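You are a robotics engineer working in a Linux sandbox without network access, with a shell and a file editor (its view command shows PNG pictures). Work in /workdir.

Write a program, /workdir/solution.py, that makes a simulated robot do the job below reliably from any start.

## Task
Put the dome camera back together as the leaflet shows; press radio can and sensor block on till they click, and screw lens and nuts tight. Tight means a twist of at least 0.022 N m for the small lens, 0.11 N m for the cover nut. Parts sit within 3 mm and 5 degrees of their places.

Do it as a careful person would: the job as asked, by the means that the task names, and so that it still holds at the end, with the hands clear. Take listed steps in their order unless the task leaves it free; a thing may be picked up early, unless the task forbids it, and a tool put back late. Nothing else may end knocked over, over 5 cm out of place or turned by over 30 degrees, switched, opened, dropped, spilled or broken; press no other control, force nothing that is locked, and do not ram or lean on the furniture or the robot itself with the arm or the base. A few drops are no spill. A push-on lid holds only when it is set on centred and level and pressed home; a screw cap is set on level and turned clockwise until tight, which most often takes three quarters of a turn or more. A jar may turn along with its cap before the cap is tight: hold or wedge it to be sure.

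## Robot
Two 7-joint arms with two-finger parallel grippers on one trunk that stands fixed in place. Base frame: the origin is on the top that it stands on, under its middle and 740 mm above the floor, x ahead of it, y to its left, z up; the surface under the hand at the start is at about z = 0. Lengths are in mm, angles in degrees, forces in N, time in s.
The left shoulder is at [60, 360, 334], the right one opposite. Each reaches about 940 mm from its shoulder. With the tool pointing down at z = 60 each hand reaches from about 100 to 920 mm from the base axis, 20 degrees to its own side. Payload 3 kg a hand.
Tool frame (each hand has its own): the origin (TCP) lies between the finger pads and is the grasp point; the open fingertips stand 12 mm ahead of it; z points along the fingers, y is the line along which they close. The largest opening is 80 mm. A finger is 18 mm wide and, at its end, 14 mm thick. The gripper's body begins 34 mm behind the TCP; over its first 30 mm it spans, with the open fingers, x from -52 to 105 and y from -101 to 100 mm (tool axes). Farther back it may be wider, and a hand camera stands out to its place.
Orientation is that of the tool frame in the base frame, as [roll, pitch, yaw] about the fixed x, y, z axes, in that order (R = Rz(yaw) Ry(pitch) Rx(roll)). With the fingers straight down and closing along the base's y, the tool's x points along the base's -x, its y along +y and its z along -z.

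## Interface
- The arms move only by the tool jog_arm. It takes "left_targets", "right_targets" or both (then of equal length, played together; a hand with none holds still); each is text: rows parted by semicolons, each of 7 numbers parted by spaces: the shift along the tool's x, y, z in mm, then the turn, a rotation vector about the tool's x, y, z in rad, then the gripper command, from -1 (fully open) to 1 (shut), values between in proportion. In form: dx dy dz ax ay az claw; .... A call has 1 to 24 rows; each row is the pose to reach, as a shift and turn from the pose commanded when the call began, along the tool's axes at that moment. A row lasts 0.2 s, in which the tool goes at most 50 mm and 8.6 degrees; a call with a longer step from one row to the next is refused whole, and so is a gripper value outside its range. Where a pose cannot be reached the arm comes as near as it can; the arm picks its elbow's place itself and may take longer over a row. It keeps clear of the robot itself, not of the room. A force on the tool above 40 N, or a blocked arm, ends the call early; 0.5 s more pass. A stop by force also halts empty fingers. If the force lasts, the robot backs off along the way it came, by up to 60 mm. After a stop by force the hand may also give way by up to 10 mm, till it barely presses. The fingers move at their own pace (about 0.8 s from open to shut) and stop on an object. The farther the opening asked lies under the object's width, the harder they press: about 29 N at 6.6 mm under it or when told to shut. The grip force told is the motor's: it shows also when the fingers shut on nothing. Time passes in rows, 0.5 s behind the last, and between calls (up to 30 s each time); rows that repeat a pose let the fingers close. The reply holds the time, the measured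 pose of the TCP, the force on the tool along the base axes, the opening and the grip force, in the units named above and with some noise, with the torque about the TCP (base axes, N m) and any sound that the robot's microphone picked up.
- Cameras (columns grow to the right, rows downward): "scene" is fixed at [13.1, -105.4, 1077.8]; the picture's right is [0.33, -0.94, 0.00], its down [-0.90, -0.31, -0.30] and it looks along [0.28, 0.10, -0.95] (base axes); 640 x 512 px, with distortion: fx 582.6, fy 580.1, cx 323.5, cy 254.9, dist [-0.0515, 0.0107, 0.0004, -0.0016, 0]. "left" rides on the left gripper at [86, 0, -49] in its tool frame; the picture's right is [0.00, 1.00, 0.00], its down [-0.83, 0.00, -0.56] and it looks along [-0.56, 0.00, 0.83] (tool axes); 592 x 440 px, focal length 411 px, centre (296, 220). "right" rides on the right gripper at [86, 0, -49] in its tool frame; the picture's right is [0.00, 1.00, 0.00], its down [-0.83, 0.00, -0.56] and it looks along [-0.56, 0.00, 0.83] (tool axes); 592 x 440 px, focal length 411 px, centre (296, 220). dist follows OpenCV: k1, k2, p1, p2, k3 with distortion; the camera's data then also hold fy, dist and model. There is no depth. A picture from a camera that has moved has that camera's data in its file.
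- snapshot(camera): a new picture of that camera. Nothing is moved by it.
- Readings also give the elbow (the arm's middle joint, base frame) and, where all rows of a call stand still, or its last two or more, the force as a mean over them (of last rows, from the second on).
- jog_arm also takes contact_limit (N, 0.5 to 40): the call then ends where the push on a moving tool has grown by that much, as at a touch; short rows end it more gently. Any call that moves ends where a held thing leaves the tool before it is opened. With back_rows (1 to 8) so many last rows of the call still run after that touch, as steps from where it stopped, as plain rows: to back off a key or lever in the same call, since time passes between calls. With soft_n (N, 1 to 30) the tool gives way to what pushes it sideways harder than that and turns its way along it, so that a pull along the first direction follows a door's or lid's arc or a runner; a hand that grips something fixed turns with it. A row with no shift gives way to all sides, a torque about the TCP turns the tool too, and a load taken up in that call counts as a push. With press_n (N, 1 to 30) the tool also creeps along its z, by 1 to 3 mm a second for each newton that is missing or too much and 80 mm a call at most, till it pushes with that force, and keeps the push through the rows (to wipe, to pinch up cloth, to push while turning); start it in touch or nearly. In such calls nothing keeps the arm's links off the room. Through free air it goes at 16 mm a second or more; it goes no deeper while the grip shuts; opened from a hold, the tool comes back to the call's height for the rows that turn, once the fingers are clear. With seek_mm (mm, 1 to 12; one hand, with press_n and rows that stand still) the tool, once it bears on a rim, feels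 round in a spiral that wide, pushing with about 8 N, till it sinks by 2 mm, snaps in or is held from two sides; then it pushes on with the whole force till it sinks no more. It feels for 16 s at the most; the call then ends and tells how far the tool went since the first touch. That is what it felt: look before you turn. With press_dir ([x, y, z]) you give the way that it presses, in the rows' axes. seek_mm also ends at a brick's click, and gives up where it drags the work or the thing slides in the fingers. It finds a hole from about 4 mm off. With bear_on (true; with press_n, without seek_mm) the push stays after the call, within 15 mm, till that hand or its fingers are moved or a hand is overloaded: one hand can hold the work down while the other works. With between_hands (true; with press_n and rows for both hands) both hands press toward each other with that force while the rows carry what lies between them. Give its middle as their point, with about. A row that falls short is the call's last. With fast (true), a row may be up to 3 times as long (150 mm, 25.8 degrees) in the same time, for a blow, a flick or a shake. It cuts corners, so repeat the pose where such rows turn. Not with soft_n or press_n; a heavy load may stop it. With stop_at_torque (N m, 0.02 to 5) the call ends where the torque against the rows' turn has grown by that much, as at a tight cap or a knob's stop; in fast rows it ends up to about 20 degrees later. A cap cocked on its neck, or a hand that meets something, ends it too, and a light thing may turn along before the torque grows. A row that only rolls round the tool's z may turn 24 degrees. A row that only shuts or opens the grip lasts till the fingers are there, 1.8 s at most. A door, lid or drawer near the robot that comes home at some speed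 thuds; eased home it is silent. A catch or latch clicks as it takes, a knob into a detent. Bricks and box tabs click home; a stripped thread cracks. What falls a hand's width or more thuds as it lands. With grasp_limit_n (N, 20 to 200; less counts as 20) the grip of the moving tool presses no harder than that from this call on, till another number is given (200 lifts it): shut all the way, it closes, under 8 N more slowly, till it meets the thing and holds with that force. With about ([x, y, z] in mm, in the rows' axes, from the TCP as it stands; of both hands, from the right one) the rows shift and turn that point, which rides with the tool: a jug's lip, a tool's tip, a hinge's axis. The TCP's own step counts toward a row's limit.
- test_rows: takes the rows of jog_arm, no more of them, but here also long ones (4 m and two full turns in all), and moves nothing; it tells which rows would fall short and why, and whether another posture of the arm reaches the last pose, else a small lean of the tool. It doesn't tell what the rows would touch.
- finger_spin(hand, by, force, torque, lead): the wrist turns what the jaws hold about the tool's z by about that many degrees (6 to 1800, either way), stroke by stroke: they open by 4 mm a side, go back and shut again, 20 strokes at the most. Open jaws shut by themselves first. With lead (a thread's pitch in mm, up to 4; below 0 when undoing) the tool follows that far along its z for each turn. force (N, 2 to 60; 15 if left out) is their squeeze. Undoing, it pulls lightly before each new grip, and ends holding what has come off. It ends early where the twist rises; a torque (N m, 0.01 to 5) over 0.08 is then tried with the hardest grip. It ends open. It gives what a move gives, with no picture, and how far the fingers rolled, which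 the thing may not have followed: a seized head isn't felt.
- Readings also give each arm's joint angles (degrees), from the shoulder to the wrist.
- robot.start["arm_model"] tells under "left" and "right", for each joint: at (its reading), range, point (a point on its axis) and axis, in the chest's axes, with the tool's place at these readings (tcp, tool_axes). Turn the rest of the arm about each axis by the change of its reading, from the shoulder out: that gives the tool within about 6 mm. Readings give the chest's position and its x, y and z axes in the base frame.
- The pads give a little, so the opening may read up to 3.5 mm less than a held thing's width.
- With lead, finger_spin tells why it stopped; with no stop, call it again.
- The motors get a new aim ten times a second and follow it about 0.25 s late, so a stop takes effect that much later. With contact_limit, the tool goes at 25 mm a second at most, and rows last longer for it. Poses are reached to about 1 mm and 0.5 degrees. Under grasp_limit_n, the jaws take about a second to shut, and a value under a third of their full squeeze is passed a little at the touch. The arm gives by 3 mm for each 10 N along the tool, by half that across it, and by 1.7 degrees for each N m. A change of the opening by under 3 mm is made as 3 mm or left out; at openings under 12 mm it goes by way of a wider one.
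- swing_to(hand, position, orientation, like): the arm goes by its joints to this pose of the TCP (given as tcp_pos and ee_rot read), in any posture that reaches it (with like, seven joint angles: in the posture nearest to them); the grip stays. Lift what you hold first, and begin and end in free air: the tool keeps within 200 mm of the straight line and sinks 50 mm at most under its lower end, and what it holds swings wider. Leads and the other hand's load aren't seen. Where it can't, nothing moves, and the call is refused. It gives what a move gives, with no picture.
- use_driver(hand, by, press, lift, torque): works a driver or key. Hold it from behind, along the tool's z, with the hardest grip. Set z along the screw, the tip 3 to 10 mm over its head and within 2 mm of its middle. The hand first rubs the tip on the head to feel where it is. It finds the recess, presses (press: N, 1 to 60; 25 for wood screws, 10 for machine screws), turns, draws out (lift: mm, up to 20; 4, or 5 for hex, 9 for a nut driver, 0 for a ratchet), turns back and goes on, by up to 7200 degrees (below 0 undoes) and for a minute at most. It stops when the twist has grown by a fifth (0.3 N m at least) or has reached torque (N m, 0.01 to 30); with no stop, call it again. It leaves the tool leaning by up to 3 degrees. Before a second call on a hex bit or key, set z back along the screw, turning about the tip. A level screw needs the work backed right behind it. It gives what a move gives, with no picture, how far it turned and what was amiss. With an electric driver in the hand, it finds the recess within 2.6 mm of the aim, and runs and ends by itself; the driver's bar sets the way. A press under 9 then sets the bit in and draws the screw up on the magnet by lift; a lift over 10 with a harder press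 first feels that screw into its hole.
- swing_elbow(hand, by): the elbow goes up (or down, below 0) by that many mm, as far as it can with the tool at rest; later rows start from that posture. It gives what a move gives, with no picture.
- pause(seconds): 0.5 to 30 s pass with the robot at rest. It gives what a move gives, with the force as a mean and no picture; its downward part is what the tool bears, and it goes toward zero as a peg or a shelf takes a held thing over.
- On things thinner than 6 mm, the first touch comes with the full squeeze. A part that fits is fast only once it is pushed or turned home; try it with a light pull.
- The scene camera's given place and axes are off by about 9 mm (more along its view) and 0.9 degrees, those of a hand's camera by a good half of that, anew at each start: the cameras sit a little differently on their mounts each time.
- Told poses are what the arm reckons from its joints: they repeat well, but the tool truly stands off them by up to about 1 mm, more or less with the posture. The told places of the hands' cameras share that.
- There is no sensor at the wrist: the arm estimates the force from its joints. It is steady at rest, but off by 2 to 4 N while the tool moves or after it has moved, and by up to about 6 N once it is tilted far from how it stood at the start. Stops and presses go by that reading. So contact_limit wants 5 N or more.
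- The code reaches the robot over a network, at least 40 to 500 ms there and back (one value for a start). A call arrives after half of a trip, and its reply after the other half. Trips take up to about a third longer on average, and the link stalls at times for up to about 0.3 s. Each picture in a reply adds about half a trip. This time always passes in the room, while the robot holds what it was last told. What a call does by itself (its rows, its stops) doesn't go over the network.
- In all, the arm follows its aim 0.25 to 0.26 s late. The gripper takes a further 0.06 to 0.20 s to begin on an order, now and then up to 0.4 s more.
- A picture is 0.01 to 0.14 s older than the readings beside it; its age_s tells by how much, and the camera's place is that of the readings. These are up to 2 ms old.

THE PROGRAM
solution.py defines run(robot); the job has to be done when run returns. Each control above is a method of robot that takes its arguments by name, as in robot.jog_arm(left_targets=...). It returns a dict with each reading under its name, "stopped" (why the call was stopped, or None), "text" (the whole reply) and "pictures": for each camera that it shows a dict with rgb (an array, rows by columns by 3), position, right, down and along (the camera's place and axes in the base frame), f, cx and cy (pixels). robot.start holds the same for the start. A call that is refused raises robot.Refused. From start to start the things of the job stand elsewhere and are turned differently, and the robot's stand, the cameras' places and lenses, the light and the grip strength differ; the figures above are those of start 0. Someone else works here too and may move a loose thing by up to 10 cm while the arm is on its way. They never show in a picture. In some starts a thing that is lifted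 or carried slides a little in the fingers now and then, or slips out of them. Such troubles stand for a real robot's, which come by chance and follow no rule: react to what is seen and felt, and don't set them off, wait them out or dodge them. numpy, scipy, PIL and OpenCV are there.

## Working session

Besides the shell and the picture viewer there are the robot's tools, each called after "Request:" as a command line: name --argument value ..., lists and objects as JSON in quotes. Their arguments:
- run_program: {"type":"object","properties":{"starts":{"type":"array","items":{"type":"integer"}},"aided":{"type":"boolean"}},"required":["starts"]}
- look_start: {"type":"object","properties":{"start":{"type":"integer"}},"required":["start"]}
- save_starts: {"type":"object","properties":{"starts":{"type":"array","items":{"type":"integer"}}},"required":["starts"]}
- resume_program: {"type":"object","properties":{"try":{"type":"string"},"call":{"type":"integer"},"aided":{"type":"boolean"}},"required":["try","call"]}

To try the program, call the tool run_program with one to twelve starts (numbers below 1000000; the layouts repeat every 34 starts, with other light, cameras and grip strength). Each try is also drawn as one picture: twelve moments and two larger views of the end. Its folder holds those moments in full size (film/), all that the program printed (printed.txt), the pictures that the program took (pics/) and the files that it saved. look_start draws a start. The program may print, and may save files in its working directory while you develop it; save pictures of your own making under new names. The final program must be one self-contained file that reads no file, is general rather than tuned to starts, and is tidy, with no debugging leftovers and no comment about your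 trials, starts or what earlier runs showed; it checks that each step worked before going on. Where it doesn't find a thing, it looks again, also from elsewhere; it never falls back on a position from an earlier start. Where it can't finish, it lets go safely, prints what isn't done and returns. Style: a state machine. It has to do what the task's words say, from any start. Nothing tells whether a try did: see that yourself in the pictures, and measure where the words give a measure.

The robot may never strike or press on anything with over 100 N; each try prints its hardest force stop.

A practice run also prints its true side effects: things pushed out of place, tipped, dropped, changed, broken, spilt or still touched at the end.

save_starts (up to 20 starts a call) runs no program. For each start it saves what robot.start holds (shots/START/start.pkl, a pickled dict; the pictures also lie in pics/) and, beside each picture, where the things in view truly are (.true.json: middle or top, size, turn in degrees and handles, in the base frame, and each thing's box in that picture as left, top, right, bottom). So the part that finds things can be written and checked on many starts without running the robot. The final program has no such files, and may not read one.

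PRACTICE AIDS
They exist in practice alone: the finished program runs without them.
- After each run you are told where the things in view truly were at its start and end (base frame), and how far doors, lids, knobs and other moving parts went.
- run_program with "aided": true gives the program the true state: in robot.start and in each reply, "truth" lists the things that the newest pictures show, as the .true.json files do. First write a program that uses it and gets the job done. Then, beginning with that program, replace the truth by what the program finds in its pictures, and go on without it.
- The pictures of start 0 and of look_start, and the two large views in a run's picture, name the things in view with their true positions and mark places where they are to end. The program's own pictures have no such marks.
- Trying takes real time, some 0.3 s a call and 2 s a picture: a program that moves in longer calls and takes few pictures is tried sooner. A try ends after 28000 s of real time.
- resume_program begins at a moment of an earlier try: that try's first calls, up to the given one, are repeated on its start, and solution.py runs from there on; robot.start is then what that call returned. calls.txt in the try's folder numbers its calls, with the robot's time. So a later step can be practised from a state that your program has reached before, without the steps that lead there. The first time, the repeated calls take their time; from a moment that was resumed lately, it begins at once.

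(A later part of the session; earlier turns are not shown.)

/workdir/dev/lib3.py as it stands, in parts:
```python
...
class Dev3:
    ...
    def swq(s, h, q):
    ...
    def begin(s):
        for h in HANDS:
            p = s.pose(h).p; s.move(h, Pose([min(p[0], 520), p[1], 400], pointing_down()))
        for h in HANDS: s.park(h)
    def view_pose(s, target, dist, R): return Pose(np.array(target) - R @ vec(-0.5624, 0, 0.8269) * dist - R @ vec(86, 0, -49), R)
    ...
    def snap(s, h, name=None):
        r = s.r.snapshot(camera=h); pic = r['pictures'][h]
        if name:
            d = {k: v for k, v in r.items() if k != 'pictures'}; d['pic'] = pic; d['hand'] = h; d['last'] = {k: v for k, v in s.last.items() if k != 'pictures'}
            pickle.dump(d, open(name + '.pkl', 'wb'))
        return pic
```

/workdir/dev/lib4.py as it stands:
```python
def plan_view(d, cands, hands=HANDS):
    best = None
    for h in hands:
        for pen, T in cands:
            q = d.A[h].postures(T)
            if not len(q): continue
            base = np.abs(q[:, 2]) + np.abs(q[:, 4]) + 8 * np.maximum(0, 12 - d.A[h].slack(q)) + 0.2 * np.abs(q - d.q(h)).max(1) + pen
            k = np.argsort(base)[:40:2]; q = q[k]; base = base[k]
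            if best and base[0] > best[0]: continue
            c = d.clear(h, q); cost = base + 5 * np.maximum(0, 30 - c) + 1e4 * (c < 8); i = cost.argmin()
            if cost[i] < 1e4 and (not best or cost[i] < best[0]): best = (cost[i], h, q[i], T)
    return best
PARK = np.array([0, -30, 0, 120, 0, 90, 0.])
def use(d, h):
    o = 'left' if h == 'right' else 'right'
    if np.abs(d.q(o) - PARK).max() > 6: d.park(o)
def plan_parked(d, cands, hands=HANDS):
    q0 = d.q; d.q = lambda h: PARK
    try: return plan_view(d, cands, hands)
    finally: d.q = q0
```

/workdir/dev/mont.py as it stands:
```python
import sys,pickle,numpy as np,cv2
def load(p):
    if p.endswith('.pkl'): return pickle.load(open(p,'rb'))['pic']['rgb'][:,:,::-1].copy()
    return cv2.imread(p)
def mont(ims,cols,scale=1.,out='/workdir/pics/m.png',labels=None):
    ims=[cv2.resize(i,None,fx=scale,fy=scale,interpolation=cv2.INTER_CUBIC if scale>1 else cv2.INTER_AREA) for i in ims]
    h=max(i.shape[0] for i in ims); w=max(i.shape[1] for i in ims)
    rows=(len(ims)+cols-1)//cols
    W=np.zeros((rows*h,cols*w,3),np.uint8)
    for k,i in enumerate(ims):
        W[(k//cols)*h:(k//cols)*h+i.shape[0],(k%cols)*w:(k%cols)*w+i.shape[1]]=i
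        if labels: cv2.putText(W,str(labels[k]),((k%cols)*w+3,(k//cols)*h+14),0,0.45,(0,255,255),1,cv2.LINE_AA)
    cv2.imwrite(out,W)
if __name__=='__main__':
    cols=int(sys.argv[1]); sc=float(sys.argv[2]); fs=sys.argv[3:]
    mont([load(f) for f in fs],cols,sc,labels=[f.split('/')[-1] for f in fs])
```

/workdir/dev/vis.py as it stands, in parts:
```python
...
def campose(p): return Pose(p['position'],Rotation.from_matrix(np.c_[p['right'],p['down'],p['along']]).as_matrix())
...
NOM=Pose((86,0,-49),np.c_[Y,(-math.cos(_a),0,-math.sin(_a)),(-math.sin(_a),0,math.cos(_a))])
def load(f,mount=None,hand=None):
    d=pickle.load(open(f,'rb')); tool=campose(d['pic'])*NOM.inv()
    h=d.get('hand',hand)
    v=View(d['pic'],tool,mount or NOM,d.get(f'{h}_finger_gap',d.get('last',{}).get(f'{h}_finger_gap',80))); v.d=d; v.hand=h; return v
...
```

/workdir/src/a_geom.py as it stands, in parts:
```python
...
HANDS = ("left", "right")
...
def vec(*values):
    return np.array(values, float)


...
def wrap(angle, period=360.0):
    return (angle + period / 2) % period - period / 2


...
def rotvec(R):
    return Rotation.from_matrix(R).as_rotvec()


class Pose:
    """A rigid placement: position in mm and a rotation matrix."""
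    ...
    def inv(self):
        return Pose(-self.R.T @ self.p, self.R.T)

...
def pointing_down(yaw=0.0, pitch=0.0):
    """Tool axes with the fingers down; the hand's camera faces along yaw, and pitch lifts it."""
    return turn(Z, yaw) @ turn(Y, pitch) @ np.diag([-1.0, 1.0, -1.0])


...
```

```bash
cd /workdir/runs; for d in 008_*; do echo $d $(stat -c '%y' $d/sv0.pkl $d/sv5.pkl $d/film.png | cut -c12-21); done; ls 008_start0; cd ../dev; python3 mont.py 3 1 ../runs/008_start5/sv{1,2,4,0,3,5}.pkl ../runs/008_start17/sv{1,2,4,0,3,5}.pkl
```

```text
008_start0 18:15:25.7 18:15:39.5 00:00:00.0
008_start11 18:15:45.4 18:16:00.9 00:00:00.0
008_start17 18:15:26.3 18:15:41.0 00:00:00.0
008_start2 18:15:25.5 18:15:38.9 00:00:00.0
008_start23 18:15:46.3 18:16:01.8 00:00:00.0
008_start24 18:15:46.4 18:16:01.7 00:00:00.0
008_start25 18:15:43.5 18:15:59.6 00:00:00.0
008_start5 18:15:26.4 18:15:40.8 00:00:00.0
calls.txt
film
film.png
pics
printed.txt
solution.py
sv0.pkl
sv1.pkl
sv2.pkl
sv3.pkl
sv4.pkl
sv5.pkl
truth.pkl
```

View /workdir/pics/m.png

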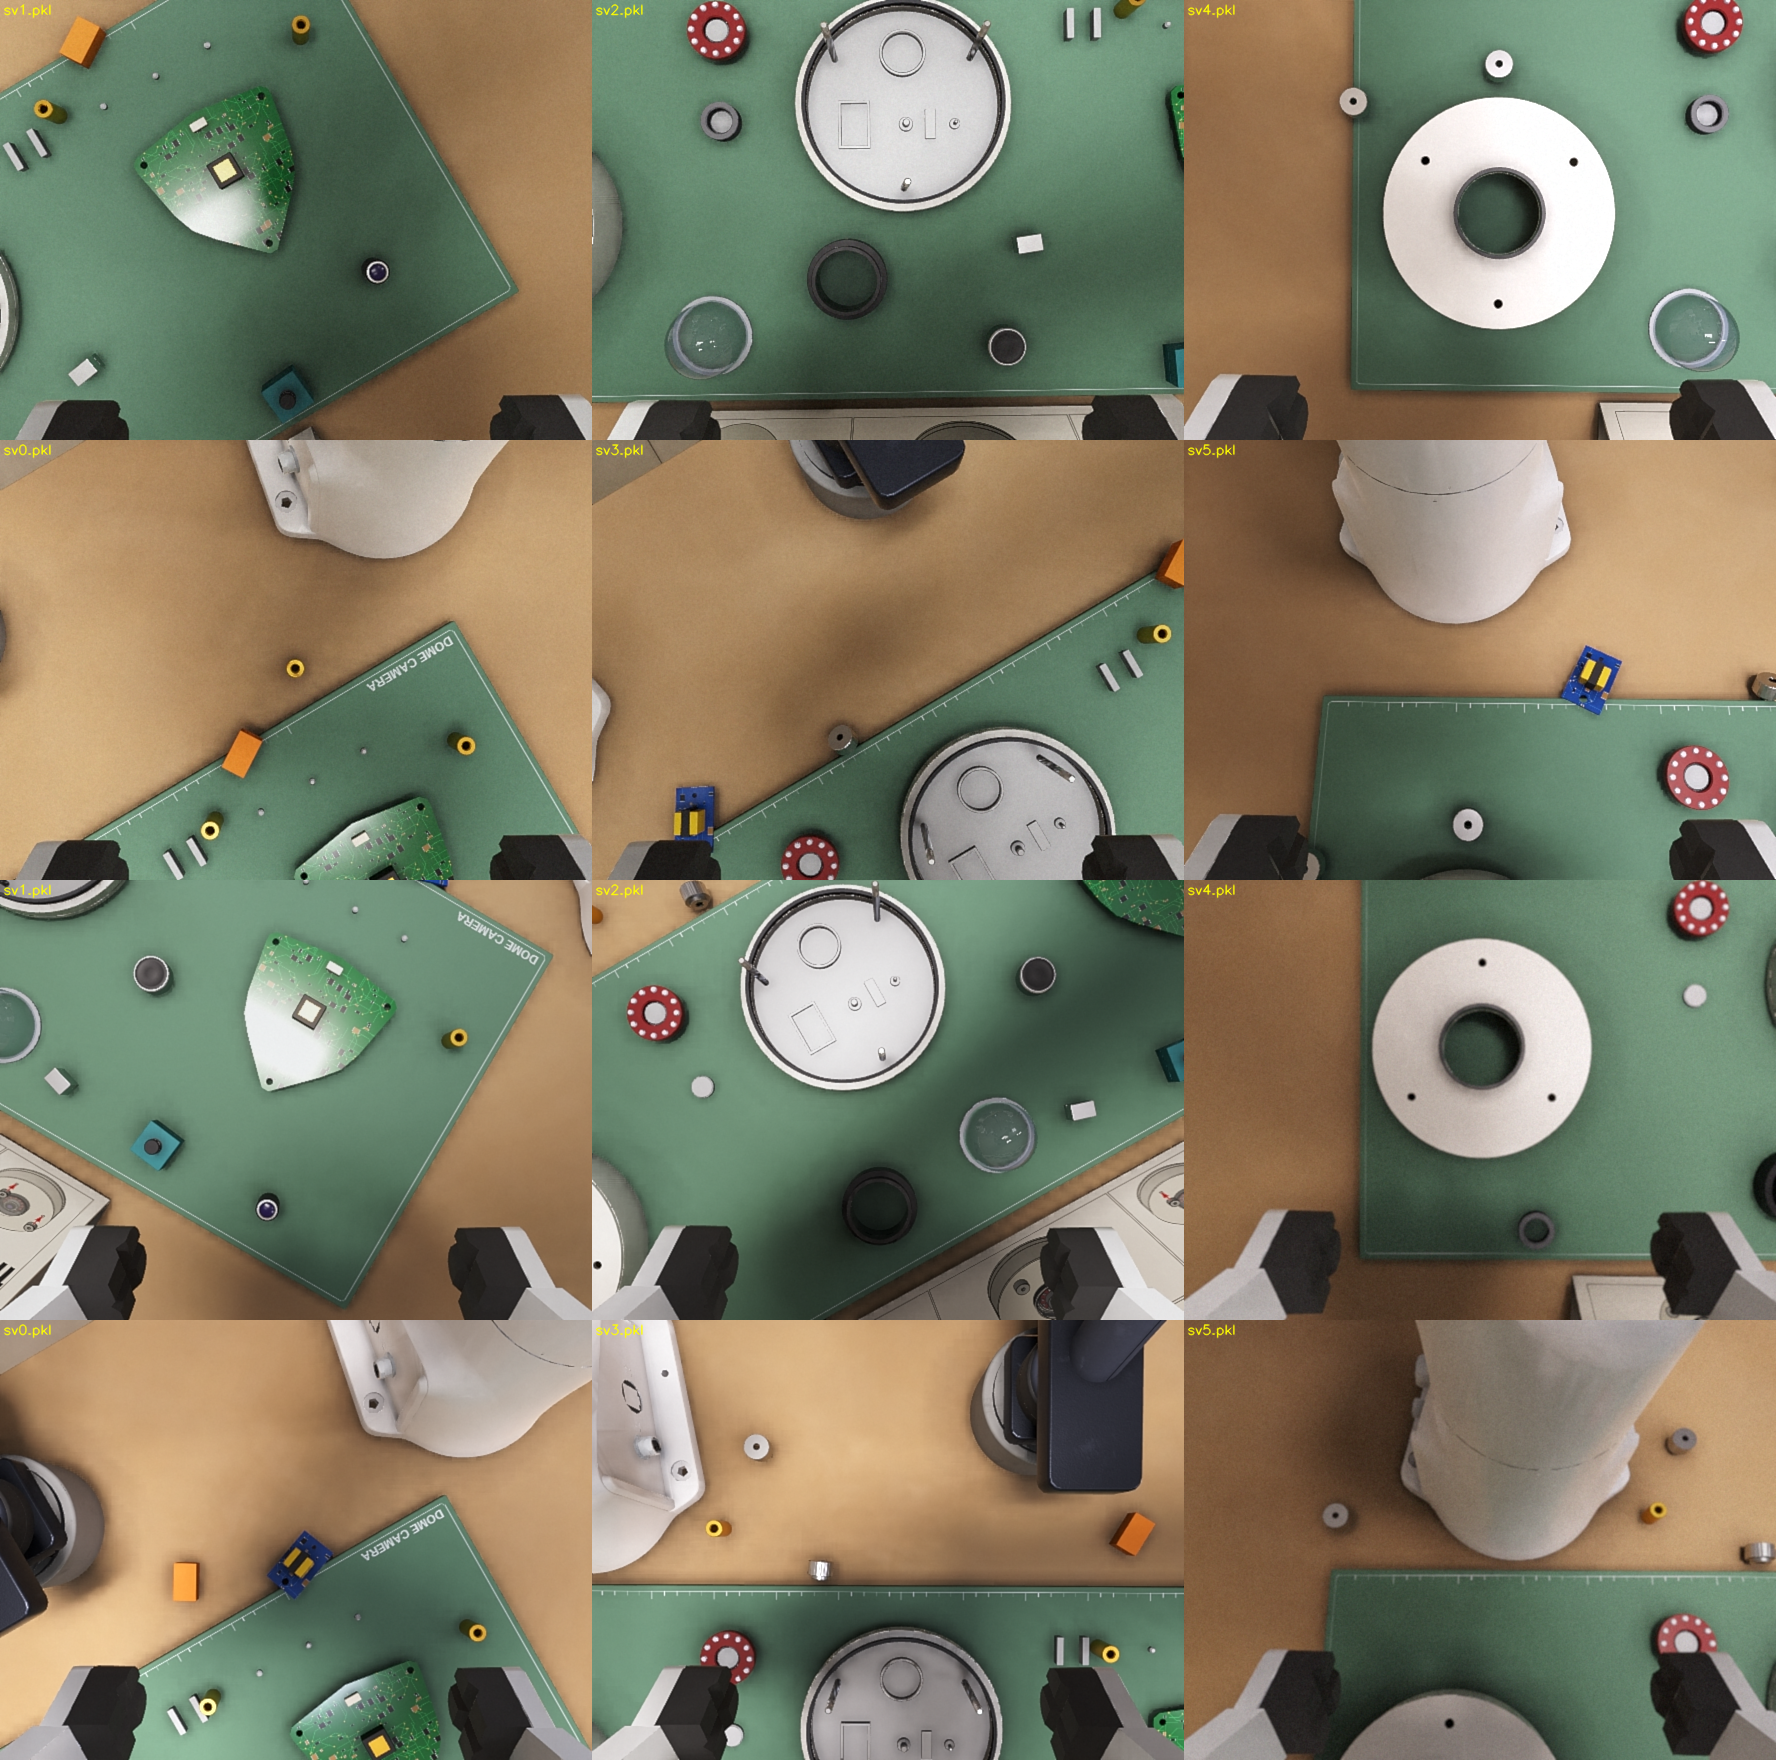

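```bash
cd /workdir/dev; cat > t4.py <<'E'
from vis import *
for s in range(0,34,2):
    st=pickle.load(open(f'../shots/{s}/start.pkl','rb')); o=''
    for h in HANDS:
        T=Pose(st[h+'_tcp_pos'],Rotation.from_euler('xyz',st[h+'_ee_rot'],degrees=True).as_matrix()); p=st['pictures'][h]
        m=T.inv()*campose(p); o+=f" {m.p.round(1)} {np.degrees(rotvec(NOM.R.T@m.R)).round(1)} {p['f']} {p['cx']} {p['cy']} {p.get('dist')}"
    print(s,o, st['chest position'], np.array(st['arm_model']['left']['point'][0]))
print({k:v for k,v in p.items() if k!='rgb'})
E
python3 t4.py
```

```text
0  [ 85.8  -0.9 -49.3] [0.  0.  0.1] 411.4 296.0 220.0 None [ 85.7  -0.6 -48.7] [-0.  0.  0.] 411.4 296.0 220.0 None [-0.1, 0.2, 333.9] [ 60. 360.   0.]
2  [ 84.9   0.3 -49.2] [ 0.1  0.  -0. ] 411.4 296.0 220.0 None [ 84.5   0.4 -47.7] [ 0.1  0.1 -0.1] 411.4 296.0 220.0 None [-0.1, 0.0, 333.9] [ 60. 360.   0.]
4  [ 86.6   0.7 -49.9] [ 0.1  0.  -0.1] 411.4 296.0 220.0 None [ 86.8   0.9 -49. ] [ 0.  0. -0.] 411.4 296.0 220.0 None [-0.1, -0.1, 333.9] [ 60. 360.   0.]
6  [ 86.6   0.1 -49.4] [-0.  0. -0.] 411.4 296.0 220.0 None [ 87.8   0.4 -48.1] [-0.1 -0.   0.1] 411.4 296.0 220.0 None [-0.0, 0.1, 334.1] [ 60. 360.   0.]
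8  [ 87.7  -0.6 -48.8] [-0.   0.1  0. ] 411.4 296.0 220.0 None [ 86.5  -0.8 -48.9] [-0.   0.1  0.1] 411.4 296.0 220.0 None [0.1, 0.1, 334.0] [ 60. 360.   0.]
10  [ 86.8   0.6 -49.4] [ 0.  0. -0.] 411.4 296.0 220.0 None [ 86.9   0.6 -48.7] [-0.  -0.1 -0. ] 411.4 296.0 220.0 None [0.1, -0.1, 334.1] [ 60. 360.   0.]
12  [ 86.9  -0.3 -49.4] [-0.  -0.1 -0. ] 411.4 296.0 220.0 None [ 86.7  -0.5 -48.9] [-0. -0. -0.] 411.4 296.0 220.0 None [-0.1, -0.0, 333.9] [ 60. 360.   0.]
14  [ 85.4   0.8 -49.4] [0.  0.1 0. ] 411.4 296.0 220.0 None [ 85.2   0.7 -49.1] [ 0.1  0.  -0. ] 411.4 296.0 220.0 None [0.1, -0.1, 333.9] [ 60. 360.   0.]
16  [ 85.1   0.7 -49.5] [-0.1  0.1  0. ] 411.4 296.0 220.0 None [ 85.1   0.7 -48.8] [-0.1  0.1  0. ] 411.4 296.0 220.0 None [0.1, -0.1, 334.1] [ 60. 360.   0.]
18  [ 86.5  -0.6 -49.1] [-0.1  0.  -0. ] 411.4 296.0 220.0 None [ 86.3  -0.7 -48.9] [-0.   0.1  0. ] 411.4 296.0 220.0 None [0.1, -0.1, 333.9] [ 60. 360.   0.]
20  [ 86.3   0.8 -49.1] [ 0.1 -0.   0.1] 411.4 296.0 220.0 None [ 86.1   0.5 -49.1] [ 0.1 -0.   0.1] 411.4 296.0 220.0 None [0.0, -0.1, 334.0] [ 60. 360.   0.]
22  [ 86.7   0.8 -49.3] [-0.  -0.1 -0.1] 411.4 296.0 220.0 None [ 86.5   0.7 -48.9] [-0.  -0.  -0.1] 411.4 296.0 220.0 None [-0.2, 0.1, 334.1] [ 60. 360.   0.]
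24  [ 86.1  -0.9 -49.4] [ 0. -0.  0.] 411.4 296.0 220.0 None [ 86.1  -0.9 -48.6] [ 0.1 -0.  -0. ] 411.4 296.0 220.0 None [-0.0, 0.0, 334.2] [ 60. 360.   0.]
26  [ 86.7  -0.5 -49.7] [ 0.   0.  -0.1] 411.4 296.0 220.0 None [ 86.7  -0.8 -48.6] [ 0.1  0.1 -0.2] 411.4 296.0 220.0 None [-0.0, 0.1, 333.8] [ 60. 360.   0.]
28  [ 84.9  -0.3 -49.3] [-0.  0.  0.] 411.4 296.0 220.0 None [ 84.9  -0.9 -49. ] [-0.   0.  -0.1] 411.4 296.0 220.0 None [-0.0, -0.2, 334.0] [ 60. 360.   0.]
30  [ 87.3  -0.  -49.2] [ 0. -0. -0.] 411.4 296.0 220.0 None [ 87.2   0.5 -48.8] [-0. -0.  0.] 411.4 296.0 220.0 None [-0.1, -0.1, 333.9] [ 60. 360.   0.]
32  [ 86.4   0.8 -49.4] [0.1 0.  0.1] 411.4 296.0 220.0 None [ 86.6   1.  -49. ] [0. 0. 0.] 411.4 296.0 220.0 None [-0.1, 0.0, 334.0] [ 60. 360.   0.]
{'position': array([ 383.3, -479.5,  336.7]), 'right': array([0., 1., 0.]), 'down': array([ 0.83, -0.  ,  0.56]), 'along': array([ 0.56,  0.  , -0.83]), 'f': 411.4, 'cx': 296.0, 'cy': 220.0, 'age_s': 0.102}
```

```bash
cd /workdir/dev; cat > t4.py <<'E'
from vis import *
for f in sorted(glob.glob('../runs/007_start0/cal_*.pkl'))[::2]+sorted(glob.glob('../runs/008_start2/sv*.pkl'))+sorted(glob.glob('../runs/008_start5/sv*.pkl')):
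    v=load(f); d=v.d['last']; h=v.hand
    T=Pose(d[h+'_tcp_pos'],Rotation.from_euler('xyz',d[h+'_ee_rot'],degrees=True).as_matrix())
    a=[a for a in v.d if a.endswith('tcp_pos')]
    print(f[8:],(v.tool.p-T.p).round(2),np.degrees(rotvec(v.tool.R@T.R.T)).round(2),round(T.yaw),a, (v.tool.p-v.d[h+'_tcp_pos']).round(2) if a else '')
print(v.d.keys()); print(v.d['text'][:600])
E
python3 t4.py
```

```text
007_start0/cal_left0.pkl [ 0.16 -0.67  0.25] [ 0.03 -0.03  0.05] -5 [] 
007_start0/cal_left2.pkl [ 0.1  -0.69  0.28] [ 0.06 -0.06  0.04] 0 [] 
007_start0/cal_left4.pkl [ 0.33 -0.7   0.48] [ 0.06 -0.06 -0.02] -49 [] 
007_start0/cal_left6.pkl [-0.01 -0.59  0.39] [0.03 0.02 0.05] 41 [] 
007_start0/cal_right0.pkl [ 0.16 -0.94 -0.28] [ 0.03 -0.06  0.05] -75 [] 
007_start0/cal_right2.pkl [ 0.28 -0.65 -0.08] [ 0.03 -0.07 -0.02] 105 [] 
007_start0/cal_right4.pkl [ 0.01 -0.66 -0.18] [ 0.05 -0.06  0.  ] 60 [] 
007_start0/cal_right6.pkl [ 0.12 -0.79 -0.34] [ 0.    0.01 -0.05] 149 [] 
008_start2/sv0.pkl [1.07 0.27 0.39] [-0.05  0.1   0.16] -31 [] 
008_start2/sv1.pkl [0.67 0.02 0.28] [0.06 0.08 0.05] -29 [] 
008_start2/sv2.pkl [ 0.27 -0.23  0.28] [-0.09  0.11  0.07] 0 [] 
008_start2/sv3.pkl [ 1.29  0.17 -0.46] [ 0.36  0.36 -0.06] -30 [] 
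008_start2/sv4.pkl [ 1.04 -0.09 -1.79] [-0.03  0.07  0.14] 1 [] 
008_start2/sv5.pkl [-0.03  0.24 -1.35] [-0.01  0.15  0.12] 0 [] 
008_start5/sv0.pkl [-0.19  0.9  -0.1 ] [ 0.03 -0.08  0.01] -30 [] 
008_start5/sv1.pkl [-0.63  0.9   0.66] [-0.05 -0.15  0.03] -30 [] 
008_start5/sv2.pkl [-0.45  0.82  0.51] [-0.13 -0.13  0.05] 0 [] 
008_start5/sv3.pkl [-0.33  0.89  0.59] [-0.02 -0.1   0.11] -30 [] 
008_start5/sv4.pkl [-0.53  0.74  0.32] [-0.07 -0.27  0.04] 0 [] 
008_start5/sv5.pkl [-0.17  0.95 -0.09] [-0.03 -0.09 -0.02] 1 [] 
dict_keys(['stopped', 'text', 'taken', 'truth', 'pic', 'hand', 'last'])
taken
```

```bash
cd /workdir/dev; cat > e6.py <<'E'
def run(robot):
    d = Dev3(robot); d.room.top = 60.; d.begin(); B = d.base
    def shoot(h, q, name):
        use(d, h)
        if not d.swq(h, q): return
        d.last = d.r.pause(seconds=0.5); d.snap(h, name)
    for h in HANDS:
        s = 1 if h == 'left' else -1
        for k, (yaw, p, dist) in enumerate([(-45, 34, 230), (-45, 0, 215), (45, 10, 215), (-135, 10, 215), (135, 15, 215), (-90, 50, 225)]):
            b = plan_parked(d, [(abs(dy), d.view_pose(B + vec(0, 0, 25), dist, pointing_down(s * yaw + dy, p))) for dy in (0, -15, 15, -30, 30)], [h])
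            if b: shoot(h, b[2], 'cal_%s%d' % (h, k))
    jobs = []
    for n, ts in d.T.items():
        for i, t in enumerate(ts):
            if 'leaflet' in n: continue
            c = np.array(t['centre']); big = max(t['size']); dist = 150 if big < 70 else 190 if big < 130 else 230
            tag = n.replace(' ', '_') + str(i); first = None
            for k in range(3 if n in ('power board', 'camera mainboard') else 2):
                cands = [(abs(p) if k < 2 else 0, d.view_pose(c, dist + (0 if k < 2 else 10), pointing_down(yaw, p))) for yaw in range(0, 360, 30) for p in ((0, -12, 15, 34) if k < 2 else (34, 25, 45)) if k != 1 or first is None or abs(wrap(yaw - first)) >= 80]
                b = plan_parked(d, cands)
                if not b: print('no view', tag, k); continue
                if k == 0: first = math.degrees(math.atan2(-b[3].R[1, 0], -b[3].R[0, 0]))
                jobs.append((b[1], c[1], b[2], '%s_%d' % (tag, k)))
    for h, y, q, name in sorted(jobs, key=lambda j: (j[0], j[1], j[3])): shoot(h, q, name)
    pickle.dump(d.T, open('truth.pkl', 'wb'))
E
cat ../src/a_geom.py ../src/b_arm.py arm0.py lib3.py lib4.py e6.py > ../solution.py
```

```text
(no output)
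```

Request:
run_program --starts '[0,5,17,23]' --aided true

```text
start 0: the program ran to its end; ended at 235 s after 149 calls; force stops 0; side effects: none; picture: runs/009_start0/film.png
truly, at the start (base frame, mm): power board middle [230.0, 241.0, 17.0], turned -82.0 degrees; desiccant block middle [184.0, 299.0, 12.0], turned -134.0 degrees; small loudspeaker middle [429.0, 120.0, 14.0], turned -167.0 degrees; brass spacer middle [302.0, 171.0, 18.0], turned 96.0 degrees; brass spacer middle [167.0, 206.0, 10.0], turned -107.0 degrees; brass spacer middle [211.0, 405.0, 18.0], turned -118.0 degrees; camera mainboard middle [339.0, 300.0, 20.0], turned -90.0 degrees; infrared ring middle [245.0, -90.0, 18.0], turned -90.0 degrees; lens hood middle [323.0, -125.0, 13.0], turned -152.0 degrees; black liner middle [385.0, -100.0, 20.0], turned -90.0 degrees; clear bubble middle [470.0, -100.0, 27.0], turned -90.0 degrees; dome cover middle [419.0, -295.0, 30.0], turned 45.0 degrees; radio can middle [501.0, 24.0, 14.0], turned -3.0 degrees; sensor block middle [487.0, 196.0, 19.0], turned -16.0 degrees; small lens middle [397.0, 387.0, 17.0], turned 159.0 degrees; cover nut middle [127.0, -86.0, 7.0], turned -65.0 degrees
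truly, at the end (base frame, mm): power board middle [230.0, 241.0, 17.0], turned -82.0 degrees; desiccant block middle [184.0, 299.0, 12.0], turned -134.0 degrees; brass spacer middle [302.0, 171.0, 18.0], turned 96.0 degrees; brass spacer middle [167.0, 206.0, 10.0], turned -107.0 degrees; brass spacer middle [211.0, 405.0, 18.0], turned -118.0 degrees; camera mainboard middle [339.0, 300.0, 20.0], turned -90.0 degrees; dome cover middle [419.0, -295.0, 30.0], turned 45.0 degrees; small lens middle [397.0, 387.0, 17.0], turned 159.0 degrees; cover nut middle [127.0, -86.0, 7.0], turned -65.0 degrees; cover nut middle [57.0, -130.0, 7.0], turned 59.0 degrees; dome base middle [300.0, 45.0, 38.0], turned -90.0 degrees; green kit board middle [355.0, 45.0, 10.0], turned -90.0 degrees; dome camera leaflet middle [625.0, 45.0, 133.0], turned -90.0 degrees
refused right [205.02116882 299.08653335  84.11671111] it found no way there; nothing moved
refused right [224.97647743 405.08302815  91.75941251] it found no way there; nothing moved

start 5: the program ran to its end; ended at 218 s after 141 calls; force stops 0; side effects: none; picture: runs/009_start5/film.png
truly, at the start (base frame, mm): power board middle [174.0, -254.0, 12.0], turned -28.0 degrees; desiccant block middle [194.0, 157.0, 14.0], turned 32.0 degrees; small loudspeaker middle [478.0, 19.0, 14.0], turned 49.0 degrees; brass spacer middle [160.0, 222.0, 10.0], turned 36.0 degrees; brass spacer middle [228.0, 112.0, 18.0], turned -27.0 degrees; brass spacer middle [269.0, 299.0, 18.0], turned -94.0 degrees; camera mainboard middle [339.0, 200.0, 20.0], turned -90.0 degrees; infrared ring middle [245.0, -190.0, 18.0], turned -90.0 degrees; lens hood middle [310.0, -190.0, 13.0], turned -90.0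 degrees; black liner middle [427.0, -97.0, 20.0], turned 80.0 degrees; clear bubble middle [470.0, -200.0, 27.0], turned -90.0 degrees; dome cover middle [385.0, -345.0, 30.0], turned -90.0 degrees; radio can middle [403.0, 36.0, 14.0], turned 99.0 degrees; sensor block middle [494.0, 155.0, 19.0], turned -175.0 degrees; small lens middle [448.0, 257.0, 17.0], turned -153.0 degrees; cover nut middle [181.0, -125.0, 10.0], turned -104.0 degrees
truly, at the end (base frame, mm): power board middle [174.0, -254.0, 12.0], turned -28.0 degrees; desiccant block middle [194.0, 157.0, 14.0], turned 32.0 degrees; small loudspeaker middle [478.0, 19.0, 14.0], turned 49.0 degrees; brass spacer middle [160.0, 222.0, 10.0], turned 36.0 degrees; brass spacer middle [228.0, 112.0, 18.0], turned -27.0 degrees; brass spacer middle [269.0, 299.0, 18.0], turned -94.0 degrees; camera mainboard middle [339.0, 200.0, 20.0], turned -90.0 degrees; dome cover middle [385.0, -345.0, 30.0], turned -90.0 degrees; sensor block middle [494.0, 155.0, 19.0], turned -175.0 degrees; small lens middle [448.0, 257.0, 17.0], turned -153.0 degrees; cover nut middle [305.0, -450.0, 15.0], turned 52.0 degrees; dome base middle [300.0, -55.0, 38.0], turned -90.0 degrees; green kit board middle [355.0, -55.0, 10.0], turned -90.0 degrees
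refused left [ 175.65596051 -253.99401506   87.06125906] it found no way there; nothing moved
refused left [ 173.98620911 -255.62449854   87.06131318] it found no way there; nothing moved
refused left [ 201.37585758 -269.82994157   89.22477116] it found no way there; nothing moved
refused right [161.57512838 221.98856852  85.03776426] it found no way there; nothing moved

start 17: the program ran to its end; ended at 205 s after 144 calls; force stops 0; side effects: none; picture: runs/009_start17/film.png
truly, at the start (base frame, mm): power board middle [129.0, 166.0, 12.0], turned -70.0 degrees; desiccant block middle [98.0, 80.0, 6.0], turned -121.0 degrees; small loudspeaker middle [315.0, 30.0, 14.0], turned -90.0 degrees; brass spacer middle [95.0, -250.0, 10.0], turned -86.0 degrees; brass spacer middle [188.0, 53.0, 18.0], turned 115.0 degrees; brass spacer middle [241.0, 257.0, 18.0], turned -135.0 degrees; camera mainboard middle [289.0, 150.0, 20.0], turned -90.0 degrees; infrared ring middle [195.0, -240.0, 18.0], turned -90.0 degrees; lens hood middle [444.0, -365.0, 13.0], turned 9.0 degrees; black liner middle [410.0, -164.0, 20.0], turned -120.0 degrees; clear bubble middle [409.0, -56.0, 27.0], turned -28.0 degrees; dome cover middle [306.0, -408.0, 30.0], turned 90.0 degrees; radio can middle [423.0, 9.0, 14.0], turned -107.0 degrees; sensor block middle [428.0, 99.0, 19.0], turned 173.0 degrees; small lens middle [426.0, 198.0, 17.0], turned -34.0 degrees; cover nut middle [127.0, -170.0, 10.0], turned 85.0 degrees
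truly, at the end (base frame, mm): power board middle [129.0, 166.0, 12.0], turned -70.0 degrees; desiccant block middle [98.0, 80.0, 6.0], turned -121.0 degrees; small loudspeaker middle [315.0, 30.0, 14.0], turned -90.0 degrees; brass spacer middle [188.0, 53.0, 18.0], turned 115.0 degrees; brass spacer middle [241.0, 257.0, 18.0], turned -135.0 degrees; camera mainboard middle [289.0, 150.0, 20.0], turned -90.0 degrees; lens hood middle [444.0, -365.0, 13.0], turned 9.0 degrees; clear bubble middle [409.0, -56.0, 27.0], turned -28.0 degrees; dome cover middle [306.0, -408.0, 30.0], turned 90.0 degrees; radio can middle [423.0, 9.0, 14.0], turned -107.0 degrees; sensor block middle [428.0, 99.0, 19.0], turned 173.0 degrees; small lens middle [426.0, 198.0, 17.0], turned -34.0 degrees; cover nut middle [30.0, -219.0, 7.0], turned -50.0 degrees; dome base middle [250.0, -105.0, 38.0], turned -90.0 degrees; green kit board middle [305.0, -105.0, 10.0], turned -90.0 degrees
refused left [  95.00635563 -236.08938406   83.7967825 ] it found no way there; nothing moved
refused left [  84.45273586 -231.79804543   82.05164518] it found no way there; nothing moved
refused left [ 195.01102418 -241.71785801   93.06469669] it found no way there; nothing moved
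refused left [ 128.4143712  -170.82799023   85.08598447] it found no way there; nothing moved
refused right [156.34511101 181.88804592  89.23481682] it found no way there; nothing moved

start 23: the program ran to its end; ended at 213 s after 139 calls; force stops 0; side effects: none; picture: runs/009_start23/film.png
truly, at the start (base frame, mm): power board middle [175.0, 142.0, 11.0], turned -88.0 degrees; desiccant block middle [174.0, 324.0, 9.0], turned -146.0 degrees; small loudspeaker middle [492.0, -16.0, 14.0], turned -118.0 degrees; brass spacer middle [301.0, 61.0, 18.0], turned -160.0 degrees; brass spacer middle [171.0, 71.0, 6.0], turned 85.0 degrees; brass spacer middle [241.0, 272.0, 18.0], turned 56.0 degrees; camera mainboard middle [339.0, 200.0, 20.0], turned -90.0 degrees; infrared ring middle [245.0, -190.0, 18.0], turned -90.0 degrees; lens hood middle [310.0, -190.0, 13.0], turned -90.0 degrees; black liner middle [370.0, -189.0, 20.0], turned -6.0 degrees; clear bubble middle [468.0, -149.0, 27.0], turned -28.0 degrees; dome cover middle [394.0, -422.0, 30.0], turned -35.0 degrees; radio can middle [474.0, 118.0, 14.0], turned -161.0 degrees; sensor block middle [447.0, -38.0, 19.0], turned 3.0 degrees; small lens middle [369.0, 323.0, 17.0], turned 127.0 degrees; cover nut middle [267.0, -281.0, 15.0], turned -179.0 degrees
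truly, at the end (base frame, mm): power board middle [175.0, 142.0, 11.0], turned -88.0 degrees; desiccant block middle [174.0, 324.0, 9.0], turned -146.0 degrees; brass spacer middle [301.0, 61.0, 18.0], turned -160.0 degrees; brass spacer middle [171.0, 71.0, 6.0], turned 85.0 degrees; brass spacer middle [241.0, 272.0, 18.0], turned 56.0 degrees; camera mainboard middle [339.0, 200.0, 20.0], turned -90.0 degrees; infrared ring middle [245.0, -190.0, 18.0], turned -90.0 degrees; lens hood middle [310.0, -190.0, 13.0], turned -90.0 degrees; black liner middle [370.0, -189.0, 20.0], turned -6.0 degrees; dome cover middle [394.0, -422.0, 30.0], turned -35.0 degrees; small lens middle [369.0, 323.0, 17.0], turned 127.0 degrees; cover nut middle [176.0, -269.0, 10.0], turned -90.0 degrees; dome base middle [300.0, -55.0, 38.0], turned -90.0 degrees; green kit board middle [355.0, -55.0, 10.0], turned -90.0 degrees
refused right [190.75825739 169.37230005  88.19827325] it found no way there; nothing moved
refused right [242.66910201 272.00742645  93.0208062 ] it found no way there; nothing moved
refused right [240.93934454 273.59738037  93.02066995] it found no way there; nothing moved
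refused right [180.96022122 311.81220389  82.71503587] it found no way there; nothing moved
refused right [186.17942966 330.89966403  82.74884968] it found no way there; nothing moved
```

```bash
ls /workdir/runs/009_start0 | tr '\n' ' '
```

```text
black_liner0_0.pkl black_liner0_1.pkl brass_spacer0_0.pkl brass_spacer0_1.pkl brass_spacer1_0.pkl brass_spacer1_1.pkl brass_spacer2_0.pkl cal_left0.pkl cal_left1.pkl cal_left2.pkl cal_left3.pkl cal_left4.pkl cal_left5.pkl cal_right0.pkl cal_right1.pkl cal_right2.pkl cal_right3.pkl cal_right4.pkl cal_right5.pkl calls.txt camera_mainboard0_0.pkl camera_mainboard0_1.pkl camera_mainboard0_2.pkl clear_bubble0_0.pkl clear_bubble0_1.pkl cover_nut0_0.pkl cover_nut0_1.pkl desiccant_block0_0.pkl dome_cover0_0.pkl dome_cover0_1.pkl film film.png infrared_ring0_0.pkl infrared_ring0_1.pkl lens_hood0_0.pkl lens_hood0_1.pkl pics power_board0_0.pkl power_board0_1.pkl power_board0_2.pkl printed.txt radio_can0_0.pkl radio_can0_1.pkl sensor_block0_0.pkl sensor_block0_1.pkl small_lens0_0.pkl small_lens0_1.pkl small_loudspeaker0_0.pkl small_loudspeaker0_1.pkl solution.py truth.pkl 
```

```bash
cd /workdir/dev; cat > t5.py <<'E'
from vis import *
def crop(f,w=200,sc=2.2):
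    v=load(f); im=v.image[220-w//2-10:220+w//2-10,296-w//2:296+w//2]; im=np.clip(im*min(2.2,max(1,120/im.mean())),0,255).astype(np.uint8)[:,:,::-1]
    return cv2.resize(im,(440,440),interpolation=cv2.INTER_CUBIC)
R='../runs/009_start'
L=[(R+'0/power_board0_0.pkl',200),(R+'0/power_board0_1.pkl',200),(R+'0/power_board0_2.pkl',200),(R+'23/power_board0_1.pkl',200),
(R+'0/camera_mainboard0_0.pkl',330),(R+'0/camera_mainboard0_1.pkl',330),(R+'23/brass_spacer1_0.pkl',110),(R+'23/brass_spacer1_1.pkl',110),
(R+'17/cover_nut0_1.pkl',120),(R+'5/cover_nut0_0.pkl',120),(R+'5/desiccant_block0_0.pkl',160),(R+'5/sensor_block0_0.pkl',160),
(R+'5/small_lens0_0.pkl',110),(R+'5/radio_can0_0.pkl',110),(R+'5/infrared_ring0_0.pkl',160),(R+'5/clear_bubble0_0.pkl',240)]
mont([crop(*a) for a in L],4,labels=[a[0][12:] for a in L])
E
python3 t5.py
```

```text
(no output)
```

View /workdir/pics/m.png

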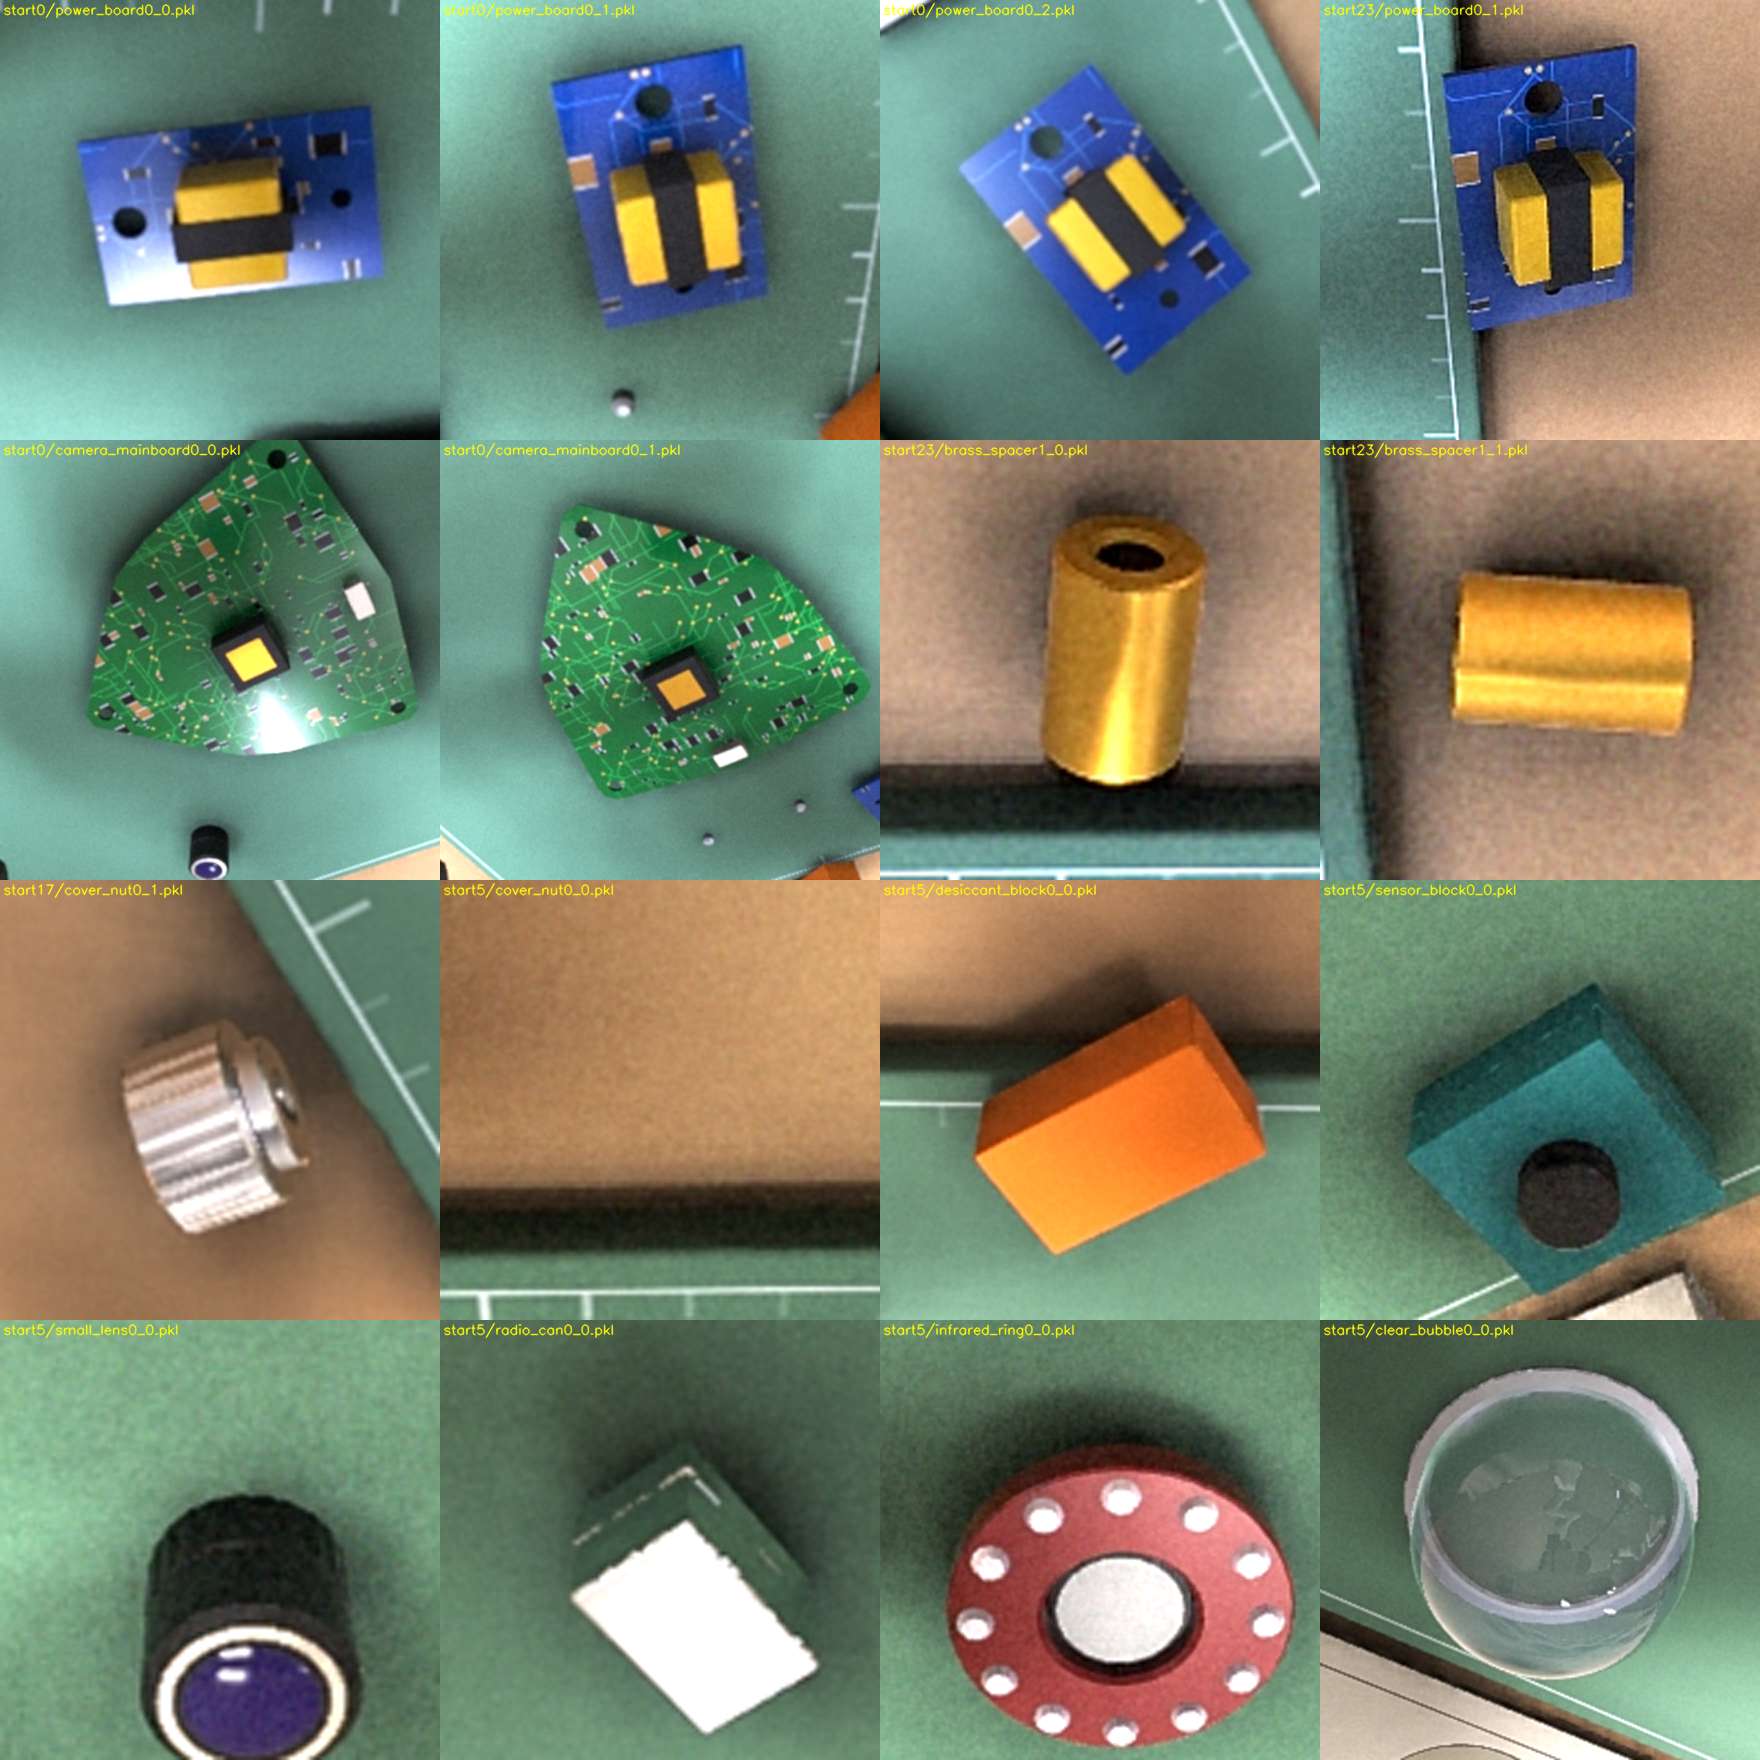

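```bash
cd /workdir/dev; python3 mont.py 3 0.8 ../runs/009_start5/cover_nut0_{0,1}.pkl ../runs/009_start5/film/*12* ; ls ../runs/009_start5/film; python3 - <<'E'
import pickle,glob,os
for s in (0,5,17,23):
    P={}
    for f in sorted(glob.glob(f'../runs/009_start{s}/*.pkl'),key=os.path.getmtime):
        d=pickle.load(open(f,'rb'))
        if 'pic' not in d: continue
        for t in d.get('truth',[]):
            if 'nut' in t['name']: P.setdefault((tuple(t['centre']),t['tilt']),[]).append(int(d['last']['clock']))
    print(s,{k:(min(v),max(v)) for k,v in P.items()})
E
```

```text
00_0s.png
01_18s.png
02_30s.png
03_48s.png
04_69s.png
05_84s.png
06_103s.png
07_117s.png
08_141s.png
09_167s.png
10_189s.png
11_218s.png
0 {((127.0, -86.0, 7.0), 0): (9, 231)}
5 {((181.0, -125.0, 10.0), 41): (11, 116), ((147.0, -52.0, 10.0), 90): (121, 217)}
17 {((127.0, -170.0, 10.0), 90): (9, 204)}
23 {((267.0, -281.0, 15.0), 0): (10, 208)}[ WARN:0@0.010] global loadsave.cpp:275 findDecoder imread_('../runs/009_start5/film/*12*'): can't open/read file: check file path/integrity
Traceback (most recent call last):
  File "/workdir/dev/mont.py", line 16, in <module>
    mont([load(f) for f in fs],cols,sc,labels=[f.split('/')[-1] for f in fs])
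    ~~~~^^^^^^^^^^^^^^^^^^^^^^^^^^^^^^^^^^^^^^^^^^^^^^^^^^^^^^^^^^^^^^^^^^^^^
  File "/workdir/dev/mont.py", line 6, in mont
    ims=[cv2.resize(i,None,fx=scale,fy=scale,interpolation=cv2.INTER_CUBIC if scale>1 else cv2.INTER_AREA) for i in ims]
         ~~~~~~~~~~^^^^^^^^^^^^^^^^^^^^^^^^^^^^^^^^^^^^^^^^^^^^^^^^^^^^^^^^^^^^^^^^^^^^^^^^^^^^^^^^^^^^^^^
cv2.error: OpenCV(4.12.0) /io/opencv/modules/imgproc/src/resize.cpp:4208: error: (-215:Assertion failed) !ssize.empty() in function 'resize'
```

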